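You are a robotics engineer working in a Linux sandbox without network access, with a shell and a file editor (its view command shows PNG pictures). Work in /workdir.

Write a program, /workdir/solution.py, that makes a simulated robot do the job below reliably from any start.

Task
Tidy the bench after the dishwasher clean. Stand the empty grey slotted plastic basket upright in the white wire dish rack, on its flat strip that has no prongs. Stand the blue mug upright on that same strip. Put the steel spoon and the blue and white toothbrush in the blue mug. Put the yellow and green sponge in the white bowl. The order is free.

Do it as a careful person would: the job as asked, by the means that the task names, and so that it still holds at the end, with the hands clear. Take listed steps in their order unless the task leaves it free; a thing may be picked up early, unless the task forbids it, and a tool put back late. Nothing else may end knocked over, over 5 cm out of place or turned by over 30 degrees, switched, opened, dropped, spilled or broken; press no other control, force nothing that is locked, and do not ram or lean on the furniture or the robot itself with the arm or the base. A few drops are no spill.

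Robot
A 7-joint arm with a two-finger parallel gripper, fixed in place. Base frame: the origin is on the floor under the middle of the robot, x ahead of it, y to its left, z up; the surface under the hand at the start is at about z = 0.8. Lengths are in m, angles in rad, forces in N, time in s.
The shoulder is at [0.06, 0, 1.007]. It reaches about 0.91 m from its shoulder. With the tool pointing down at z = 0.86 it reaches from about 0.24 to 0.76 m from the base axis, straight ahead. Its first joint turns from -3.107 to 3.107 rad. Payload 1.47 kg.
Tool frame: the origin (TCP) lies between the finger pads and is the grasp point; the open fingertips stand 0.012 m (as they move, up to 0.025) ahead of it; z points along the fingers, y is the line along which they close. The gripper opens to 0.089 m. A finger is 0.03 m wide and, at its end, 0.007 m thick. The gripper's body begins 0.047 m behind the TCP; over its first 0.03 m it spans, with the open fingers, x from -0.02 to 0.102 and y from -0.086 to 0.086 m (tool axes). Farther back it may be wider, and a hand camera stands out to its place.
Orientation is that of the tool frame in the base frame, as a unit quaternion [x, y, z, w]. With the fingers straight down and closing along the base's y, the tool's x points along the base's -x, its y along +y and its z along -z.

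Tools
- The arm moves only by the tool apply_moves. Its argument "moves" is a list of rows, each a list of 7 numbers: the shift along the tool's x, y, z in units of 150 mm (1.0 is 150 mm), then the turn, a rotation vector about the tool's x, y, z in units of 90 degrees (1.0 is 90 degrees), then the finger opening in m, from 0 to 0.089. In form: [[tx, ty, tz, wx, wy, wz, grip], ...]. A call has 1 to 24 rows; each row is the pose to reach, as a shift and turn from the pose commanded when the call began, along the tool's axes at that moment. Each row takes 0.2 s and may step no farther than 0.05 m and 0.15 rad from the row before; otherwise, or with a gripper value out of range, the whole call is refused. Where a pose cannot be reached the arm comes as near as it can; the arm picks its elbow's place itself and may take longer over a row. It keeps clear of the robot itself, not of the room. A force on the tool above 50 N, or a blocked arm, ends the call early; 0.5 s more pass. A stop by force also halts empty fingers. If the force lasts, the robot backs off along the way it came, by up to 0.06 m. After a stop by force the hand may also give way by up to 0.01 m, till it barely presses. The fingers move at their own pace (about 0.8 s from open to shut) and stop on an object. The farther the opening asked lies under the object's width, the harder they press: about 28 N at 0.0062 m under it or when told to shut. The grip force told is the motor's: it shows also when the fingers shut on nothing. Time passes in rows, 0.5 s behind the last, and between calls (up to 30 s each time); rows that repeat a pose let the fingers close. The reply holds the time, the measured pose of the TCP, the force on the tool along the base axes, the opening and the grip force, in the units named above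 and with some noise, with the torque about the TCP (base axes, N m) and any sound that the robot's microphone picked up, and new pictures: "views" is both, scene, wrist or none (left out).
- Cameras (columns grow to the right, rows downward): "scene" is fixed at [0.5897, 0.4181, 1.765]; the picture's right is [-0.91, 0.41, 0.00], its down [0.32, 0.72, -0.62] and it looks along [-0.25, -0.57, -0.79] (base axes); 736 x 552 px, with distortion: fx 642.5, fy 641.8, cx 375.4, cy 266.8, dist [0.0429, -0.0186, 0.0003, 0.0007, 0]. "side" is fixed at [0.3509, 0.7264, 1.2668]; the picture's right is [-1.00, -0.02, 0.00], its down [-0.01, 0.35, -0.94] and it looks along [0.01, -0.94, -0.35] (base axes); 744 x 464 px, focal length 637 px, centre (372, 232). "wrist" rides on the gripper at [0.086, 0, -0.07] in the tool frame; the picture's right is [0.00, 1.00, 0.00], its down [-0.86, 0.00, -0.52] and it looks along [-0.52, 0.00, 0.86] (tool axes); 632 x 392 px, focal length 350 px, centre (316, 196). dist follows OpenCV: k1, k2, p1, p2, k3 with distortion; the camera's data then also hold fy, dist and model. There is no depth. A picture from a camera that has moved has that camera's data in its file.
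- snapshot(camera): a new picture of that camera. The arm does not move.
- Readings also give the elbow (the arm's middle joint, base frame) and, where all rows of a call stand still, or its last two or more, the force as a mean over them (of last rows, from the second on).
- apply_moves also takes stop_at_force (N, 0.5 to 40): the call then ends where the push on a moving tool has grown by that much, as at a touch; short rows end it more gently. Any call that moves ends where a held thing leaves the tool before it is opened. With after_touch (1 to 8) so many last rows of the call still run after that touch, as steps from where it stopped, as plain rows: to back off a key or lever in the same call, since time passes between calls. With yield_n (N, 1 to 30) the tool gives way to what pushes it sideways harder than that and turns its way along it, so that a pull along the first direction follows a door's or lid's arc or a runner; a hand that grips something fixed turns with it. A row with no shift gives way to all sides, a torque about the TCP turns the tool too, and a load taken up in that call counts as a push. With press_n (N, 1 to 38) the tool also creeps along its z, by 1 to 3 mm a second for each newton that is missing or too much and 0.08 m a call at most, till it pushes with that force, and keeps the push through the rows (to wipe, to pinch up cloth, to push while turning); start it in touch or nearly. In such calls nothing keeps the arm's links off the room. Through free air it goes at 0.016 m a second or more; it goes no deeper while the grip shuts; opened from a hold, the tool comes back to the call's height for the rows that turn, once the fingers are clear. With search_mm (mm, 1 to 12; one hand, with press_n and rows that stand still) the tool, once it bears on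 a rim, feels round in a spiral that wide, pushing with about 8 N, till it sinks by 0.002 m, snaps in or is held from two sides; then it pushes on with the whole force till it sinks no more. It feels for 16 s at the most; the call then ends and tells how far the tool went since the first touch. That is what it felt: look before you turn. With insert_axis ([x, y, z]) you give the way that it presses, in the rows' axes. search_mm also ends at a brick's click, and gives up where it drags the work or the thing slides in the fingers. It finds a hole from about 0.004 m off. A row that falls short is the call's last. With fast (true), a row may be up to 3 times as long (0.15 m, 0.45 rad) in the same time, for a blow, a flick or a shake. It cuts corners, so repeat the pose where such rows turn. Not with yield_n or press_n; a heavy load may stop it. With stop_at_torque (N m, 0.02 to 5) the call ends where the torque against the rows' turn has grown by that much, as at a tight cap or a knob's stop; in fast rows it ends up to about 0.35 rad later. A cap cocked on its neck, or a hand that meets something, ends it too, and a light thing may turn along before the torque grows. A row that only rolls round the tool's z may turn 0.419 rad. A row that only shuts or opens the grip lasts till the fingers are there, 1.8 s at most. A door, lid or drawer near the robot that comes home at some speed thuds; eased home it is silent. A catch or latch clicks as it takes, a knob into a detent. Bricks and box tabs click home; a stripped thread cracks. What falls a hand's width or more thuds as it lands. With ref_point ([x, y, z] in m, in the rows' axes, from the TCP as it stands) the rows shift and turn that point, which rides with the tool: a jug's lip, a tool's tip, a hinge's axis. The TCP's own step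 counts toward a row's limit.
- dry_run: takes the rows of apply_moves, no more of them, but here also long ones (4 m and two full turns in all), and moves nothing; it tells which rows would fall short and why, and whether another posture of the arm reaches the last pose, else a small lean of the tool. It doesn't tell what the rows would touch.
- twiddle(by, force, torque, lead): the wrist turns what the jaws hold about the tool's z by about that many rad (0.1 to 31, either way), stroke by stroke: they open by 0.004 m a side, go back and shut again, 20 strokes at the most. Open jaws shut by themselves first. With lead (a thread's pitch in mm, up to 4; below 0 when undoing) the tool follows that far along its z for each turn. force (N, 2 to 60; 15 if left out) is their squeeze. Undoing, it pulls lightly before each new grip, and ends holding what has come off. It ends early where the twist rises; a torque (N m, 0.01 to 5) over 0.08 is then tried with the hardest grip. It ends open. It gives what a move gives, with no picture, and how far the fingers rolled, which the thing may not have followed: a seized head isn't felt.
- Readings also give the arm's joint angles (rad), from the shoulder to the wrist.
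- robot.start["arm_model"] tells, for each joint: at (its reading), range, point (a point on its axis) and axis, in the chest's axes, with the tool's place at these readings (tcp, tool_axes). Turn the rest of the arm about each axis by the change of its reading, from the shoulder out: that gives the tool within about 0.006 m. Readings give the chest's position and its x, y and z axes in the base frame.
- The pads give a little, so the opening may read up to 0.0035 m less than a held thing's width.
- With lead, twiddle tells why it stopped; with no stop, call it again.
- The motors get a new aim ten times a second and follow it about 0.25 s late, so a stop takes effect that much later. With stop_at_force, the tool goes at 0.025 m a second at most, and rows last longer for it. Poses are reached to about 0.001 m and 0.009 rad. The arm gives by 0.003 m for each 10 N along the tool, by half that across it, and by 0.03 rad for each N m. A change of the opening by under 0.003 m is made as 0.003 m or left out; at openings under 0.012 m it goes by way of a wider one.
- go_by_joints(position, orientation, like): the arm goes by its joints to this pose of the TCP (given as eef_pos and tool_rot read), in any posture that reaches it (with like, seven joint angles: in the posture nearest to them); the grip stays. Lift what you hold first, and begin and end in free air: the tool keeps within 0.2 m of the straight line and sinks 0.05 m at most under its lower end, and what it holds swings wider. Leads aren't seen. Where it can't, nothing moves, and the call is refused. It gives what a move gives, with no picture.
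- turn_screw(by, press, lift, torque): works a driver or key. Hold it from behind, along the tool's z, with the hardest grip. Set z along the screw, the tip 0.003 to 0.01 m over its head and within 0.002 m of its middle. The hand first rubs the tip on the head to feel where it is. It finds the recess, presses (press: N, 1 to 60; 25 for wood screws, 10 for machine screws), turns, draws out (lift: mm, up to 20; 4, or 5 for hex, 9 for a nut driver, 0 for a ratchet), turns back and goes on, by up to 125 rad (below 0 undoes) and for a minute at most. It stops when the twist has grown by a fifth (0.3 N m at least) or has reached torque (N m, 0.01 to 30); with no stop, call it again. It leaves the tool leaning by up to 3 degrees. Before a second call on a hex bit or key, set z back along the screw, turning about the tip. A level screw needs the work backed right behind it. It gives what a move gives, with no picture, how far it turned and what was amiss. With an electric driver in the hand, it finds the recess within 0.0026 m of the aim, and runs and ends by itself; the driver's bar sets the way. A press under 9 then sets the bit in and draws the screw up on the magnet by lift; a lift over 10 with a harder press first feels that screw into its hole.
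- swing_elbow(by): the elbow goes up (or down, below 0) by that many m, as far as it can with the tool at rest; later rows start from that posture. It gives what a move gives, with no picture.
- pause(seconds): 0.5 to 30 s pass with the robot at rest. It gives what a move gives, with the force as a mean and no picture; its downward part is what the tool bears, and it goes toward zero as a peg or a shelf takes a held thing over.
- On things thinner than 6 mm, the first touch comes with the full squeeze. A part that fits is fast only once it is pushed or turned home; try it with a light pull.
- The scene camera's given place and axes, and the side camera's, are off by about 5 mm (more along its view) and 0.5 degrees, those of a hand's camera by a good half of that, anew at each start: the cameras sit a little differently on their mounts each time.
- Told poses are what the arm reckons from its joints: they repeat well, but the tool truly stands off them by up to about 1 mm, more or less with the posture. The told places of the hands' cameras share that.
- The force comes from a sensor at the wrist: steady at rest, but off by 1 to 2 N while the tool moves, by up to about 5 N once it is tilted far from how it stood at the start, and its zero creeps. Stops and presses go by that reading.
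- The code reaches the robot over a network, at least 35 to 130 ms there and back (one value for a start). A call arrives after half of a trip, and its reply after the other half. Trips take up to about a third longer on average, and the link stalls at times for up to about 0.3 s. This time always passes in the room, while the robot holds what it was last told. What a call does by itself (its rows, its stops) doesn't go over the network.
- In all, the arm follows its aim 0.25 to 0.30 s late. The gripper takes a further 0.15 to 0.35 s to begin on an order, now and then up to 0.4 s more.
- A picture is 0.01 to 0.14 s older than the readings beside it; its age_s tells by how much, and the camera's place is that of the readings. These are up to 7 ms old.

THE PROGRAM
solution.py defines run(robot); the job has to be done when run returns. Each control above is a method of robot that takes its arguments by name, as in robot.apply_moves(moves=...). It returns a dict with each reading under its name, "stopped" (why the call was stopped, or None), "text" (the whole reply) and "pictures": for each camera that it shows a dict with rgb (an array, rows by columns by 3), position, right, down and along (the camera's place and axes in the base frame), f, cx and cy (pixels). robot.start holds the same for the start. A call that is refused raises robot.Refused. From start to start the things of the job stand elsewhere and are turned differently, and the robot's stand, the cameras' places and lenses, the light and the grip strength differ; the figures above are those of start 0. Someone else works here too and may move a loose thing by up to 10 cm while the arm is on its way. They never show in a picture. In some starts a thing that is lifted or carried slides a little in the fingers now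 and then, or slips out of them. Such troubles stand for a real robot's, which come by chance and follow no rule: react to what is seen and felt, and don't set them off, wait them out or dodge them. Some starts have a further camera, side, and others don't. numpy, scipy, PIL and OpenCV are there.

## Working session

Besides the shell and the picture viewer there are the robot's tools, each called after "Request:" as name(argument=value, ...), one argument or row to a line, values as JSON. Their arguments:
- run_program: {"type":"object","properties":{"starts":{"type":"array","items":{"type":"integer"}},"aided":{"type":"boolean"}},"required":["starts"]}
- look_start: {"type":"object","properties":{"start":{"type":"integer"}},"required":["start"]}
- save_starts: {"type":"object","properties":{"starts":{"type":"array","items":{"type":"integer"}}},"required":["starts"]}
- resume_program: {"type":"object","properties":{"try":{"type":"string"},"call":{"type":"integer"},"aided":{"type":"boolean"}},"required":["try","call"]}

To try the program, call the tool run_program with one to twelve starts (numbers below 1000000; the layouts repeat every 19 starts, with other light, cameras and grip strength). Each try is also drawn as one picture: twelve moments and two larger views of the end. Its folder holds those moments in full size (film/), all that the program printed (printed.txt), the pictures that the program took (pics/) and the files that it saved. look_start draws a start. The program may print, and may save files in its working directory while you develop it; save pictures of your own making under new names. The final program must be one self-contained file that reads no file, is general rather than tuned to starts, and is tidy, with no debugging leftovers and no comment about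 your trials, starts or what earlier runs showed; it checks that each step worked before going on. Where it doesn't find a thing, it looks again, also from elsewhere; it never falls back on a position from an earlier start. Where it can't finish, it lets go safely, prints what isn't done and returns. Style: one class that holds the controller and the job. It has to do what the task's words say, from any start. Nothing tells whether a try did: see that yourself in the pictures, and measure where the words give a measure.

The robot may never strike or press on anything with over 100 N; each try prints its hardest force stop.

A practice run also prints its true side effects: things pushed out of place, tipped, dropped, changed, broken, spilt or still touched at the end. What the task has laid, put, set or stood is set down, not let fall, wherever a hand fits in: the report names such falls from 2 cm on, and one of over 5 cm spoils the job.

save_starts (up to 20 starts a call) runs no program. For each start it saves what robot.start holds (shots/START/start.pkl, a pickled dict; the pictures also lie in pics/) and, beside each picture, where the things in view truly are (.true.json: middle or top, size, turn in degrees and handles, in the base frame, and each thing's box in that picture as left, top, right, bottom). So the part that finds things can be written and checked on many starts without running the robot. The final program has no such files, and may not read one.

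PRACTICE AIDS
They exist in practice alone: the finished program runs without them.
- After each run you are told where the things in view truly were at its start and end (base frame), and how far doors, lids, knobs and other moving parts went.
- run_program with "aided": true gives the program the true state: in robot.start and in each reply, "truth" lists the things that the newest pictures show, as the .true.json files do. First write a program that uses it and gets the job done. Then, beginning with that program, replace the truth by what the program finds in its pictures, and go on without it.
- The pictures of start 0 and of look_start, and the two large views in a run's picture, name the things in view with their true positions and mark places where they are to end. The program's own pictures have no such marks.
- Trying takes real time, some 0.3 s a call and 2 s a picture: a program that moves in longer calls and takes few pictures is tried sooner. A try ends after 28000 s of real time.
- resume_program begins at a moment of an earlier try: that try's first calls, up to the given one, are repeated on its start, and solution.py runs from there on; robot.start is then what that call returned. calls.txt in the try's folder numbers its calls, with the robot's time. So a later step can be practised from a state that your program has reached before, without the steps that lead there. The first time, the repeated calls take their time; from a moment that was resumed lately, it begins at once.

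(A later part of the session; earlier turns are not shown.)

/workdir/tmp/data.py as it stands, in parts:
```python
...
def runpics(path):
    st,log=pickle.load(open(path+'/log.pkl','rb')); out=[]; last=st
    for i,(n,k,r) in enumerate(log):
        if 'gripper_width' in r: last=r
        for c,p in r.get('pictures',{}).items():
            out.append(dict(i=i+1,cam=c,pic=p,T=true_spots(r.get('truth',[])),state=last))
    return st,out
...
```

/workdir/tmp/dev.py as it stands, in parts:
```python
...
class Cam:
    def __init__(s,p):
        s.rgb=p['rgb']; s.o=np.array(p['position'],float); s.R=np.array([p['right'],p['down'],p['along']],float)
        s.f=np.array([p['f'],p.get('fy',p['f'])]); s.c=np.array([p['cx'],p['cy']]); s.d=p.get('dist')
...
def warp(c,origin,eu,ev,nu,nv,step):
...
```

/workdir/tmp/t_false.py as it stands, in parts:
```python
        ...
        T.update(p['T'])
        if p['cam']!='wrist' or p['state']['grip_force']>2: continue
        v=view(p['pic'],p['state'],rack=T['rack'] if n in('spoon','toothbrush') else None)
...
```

View /workdir/tmp/a.jpg

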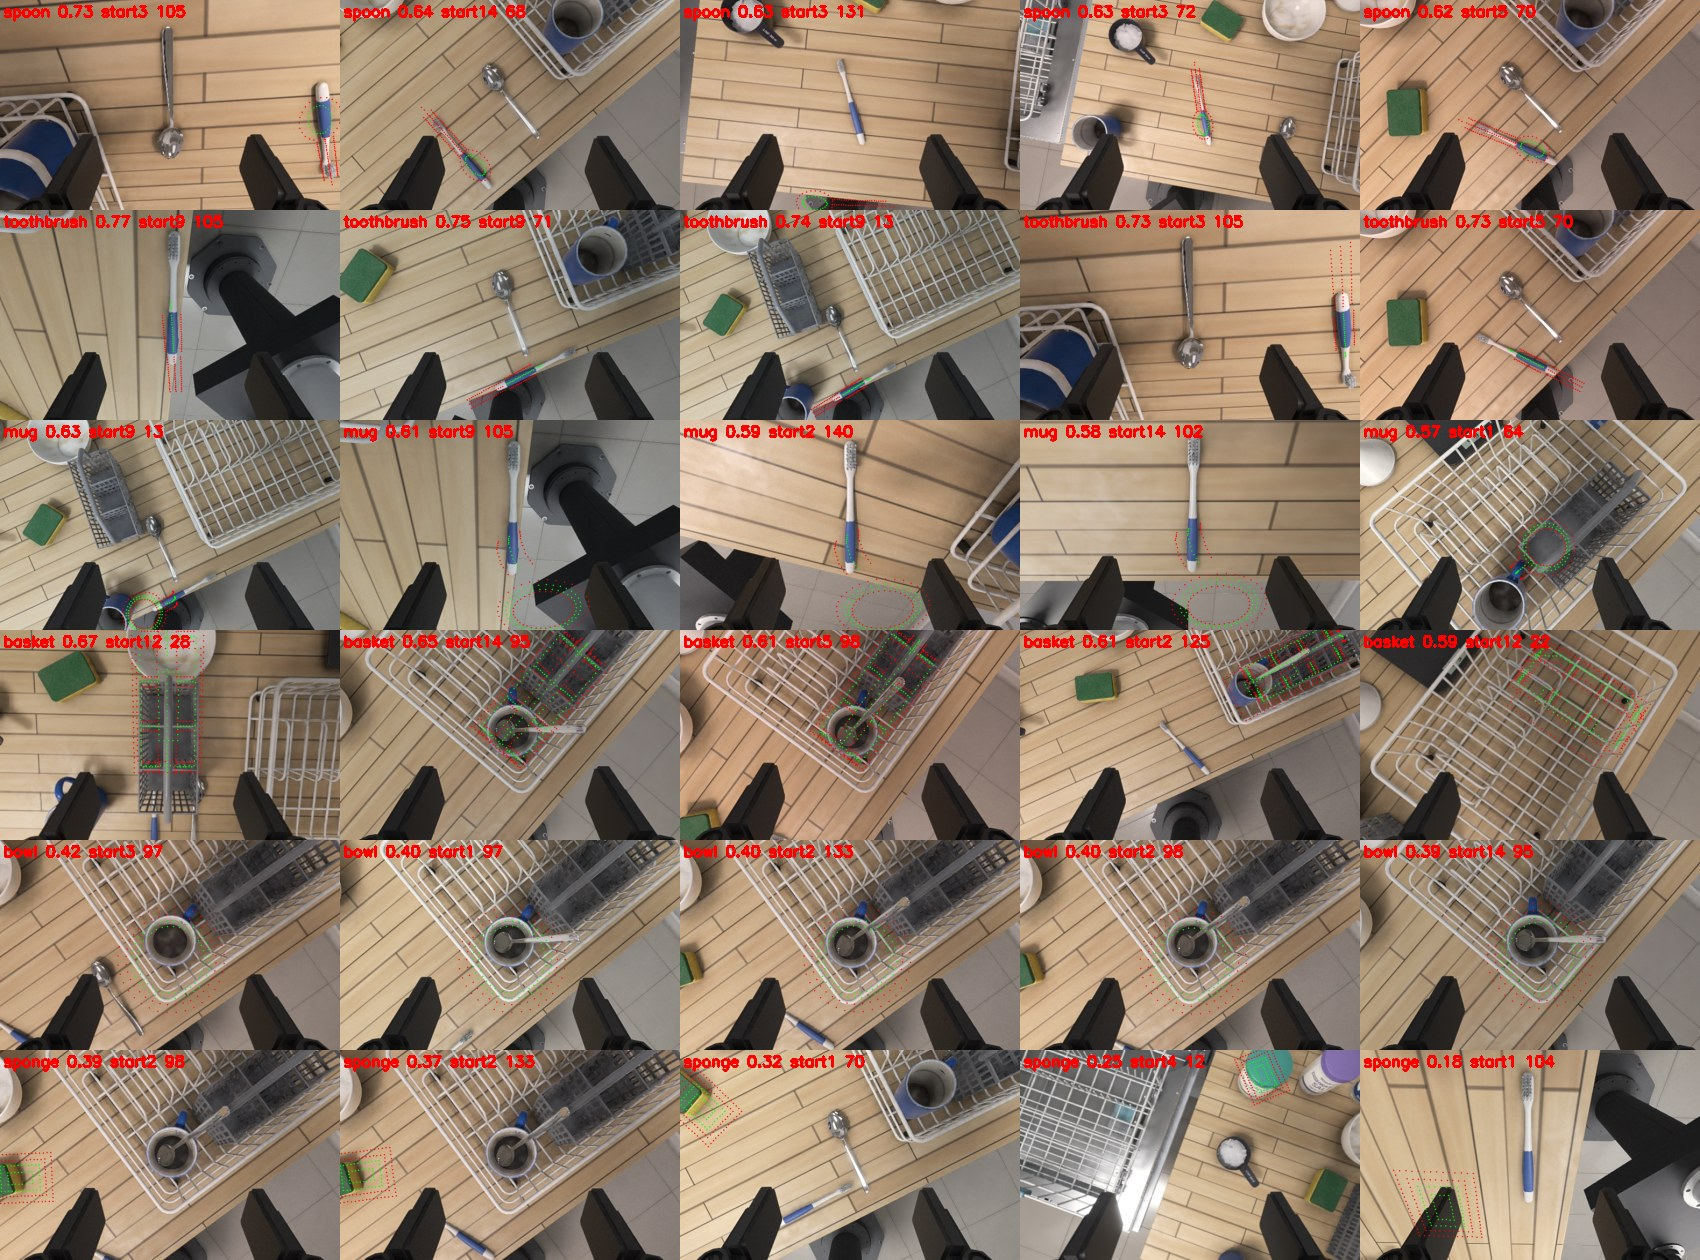

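```bash
cd /workdir && cat > tmp/mugs.py <<'EOF'
import sys; sys.path.insert(0,'tmp')
from data import *
from dev import *
rows=[]
for path in sorted(glob.glob(sys.argv[1])):
    st,P=runpics(path); ims=[]
    for p in P:
        t=p['T'].get('mug')
        if p['cam']!='wrist' or t is None or t[2]<.81 or p['state']['grip_force']>2: continue
        d=t[:3]-p['pic']['position']; ang=np.degrees(np.arccos(-d[2]/np.linalg.norm(d)))
        if ang>20: continue
        im=warp(Cam(p['pic']),t[:3]+[0,0,.095],[1,0,0],[0,-1,0],100,100,.001); cv2.putText(im,f"{p['i']} {ang:.0f}",(30,190),0,.5,(0,0,255),2); ims.append(im)
    ims=(ims+[ims[0]*0]*4)[:4]; rows.append(np.vstack(ims))
cv2.imwrite('tmp/a.jpg',np.hstack(rows))
EOF
python3 tmp/mugs.py 'runs/005_*'
```

```text
(no output)
```

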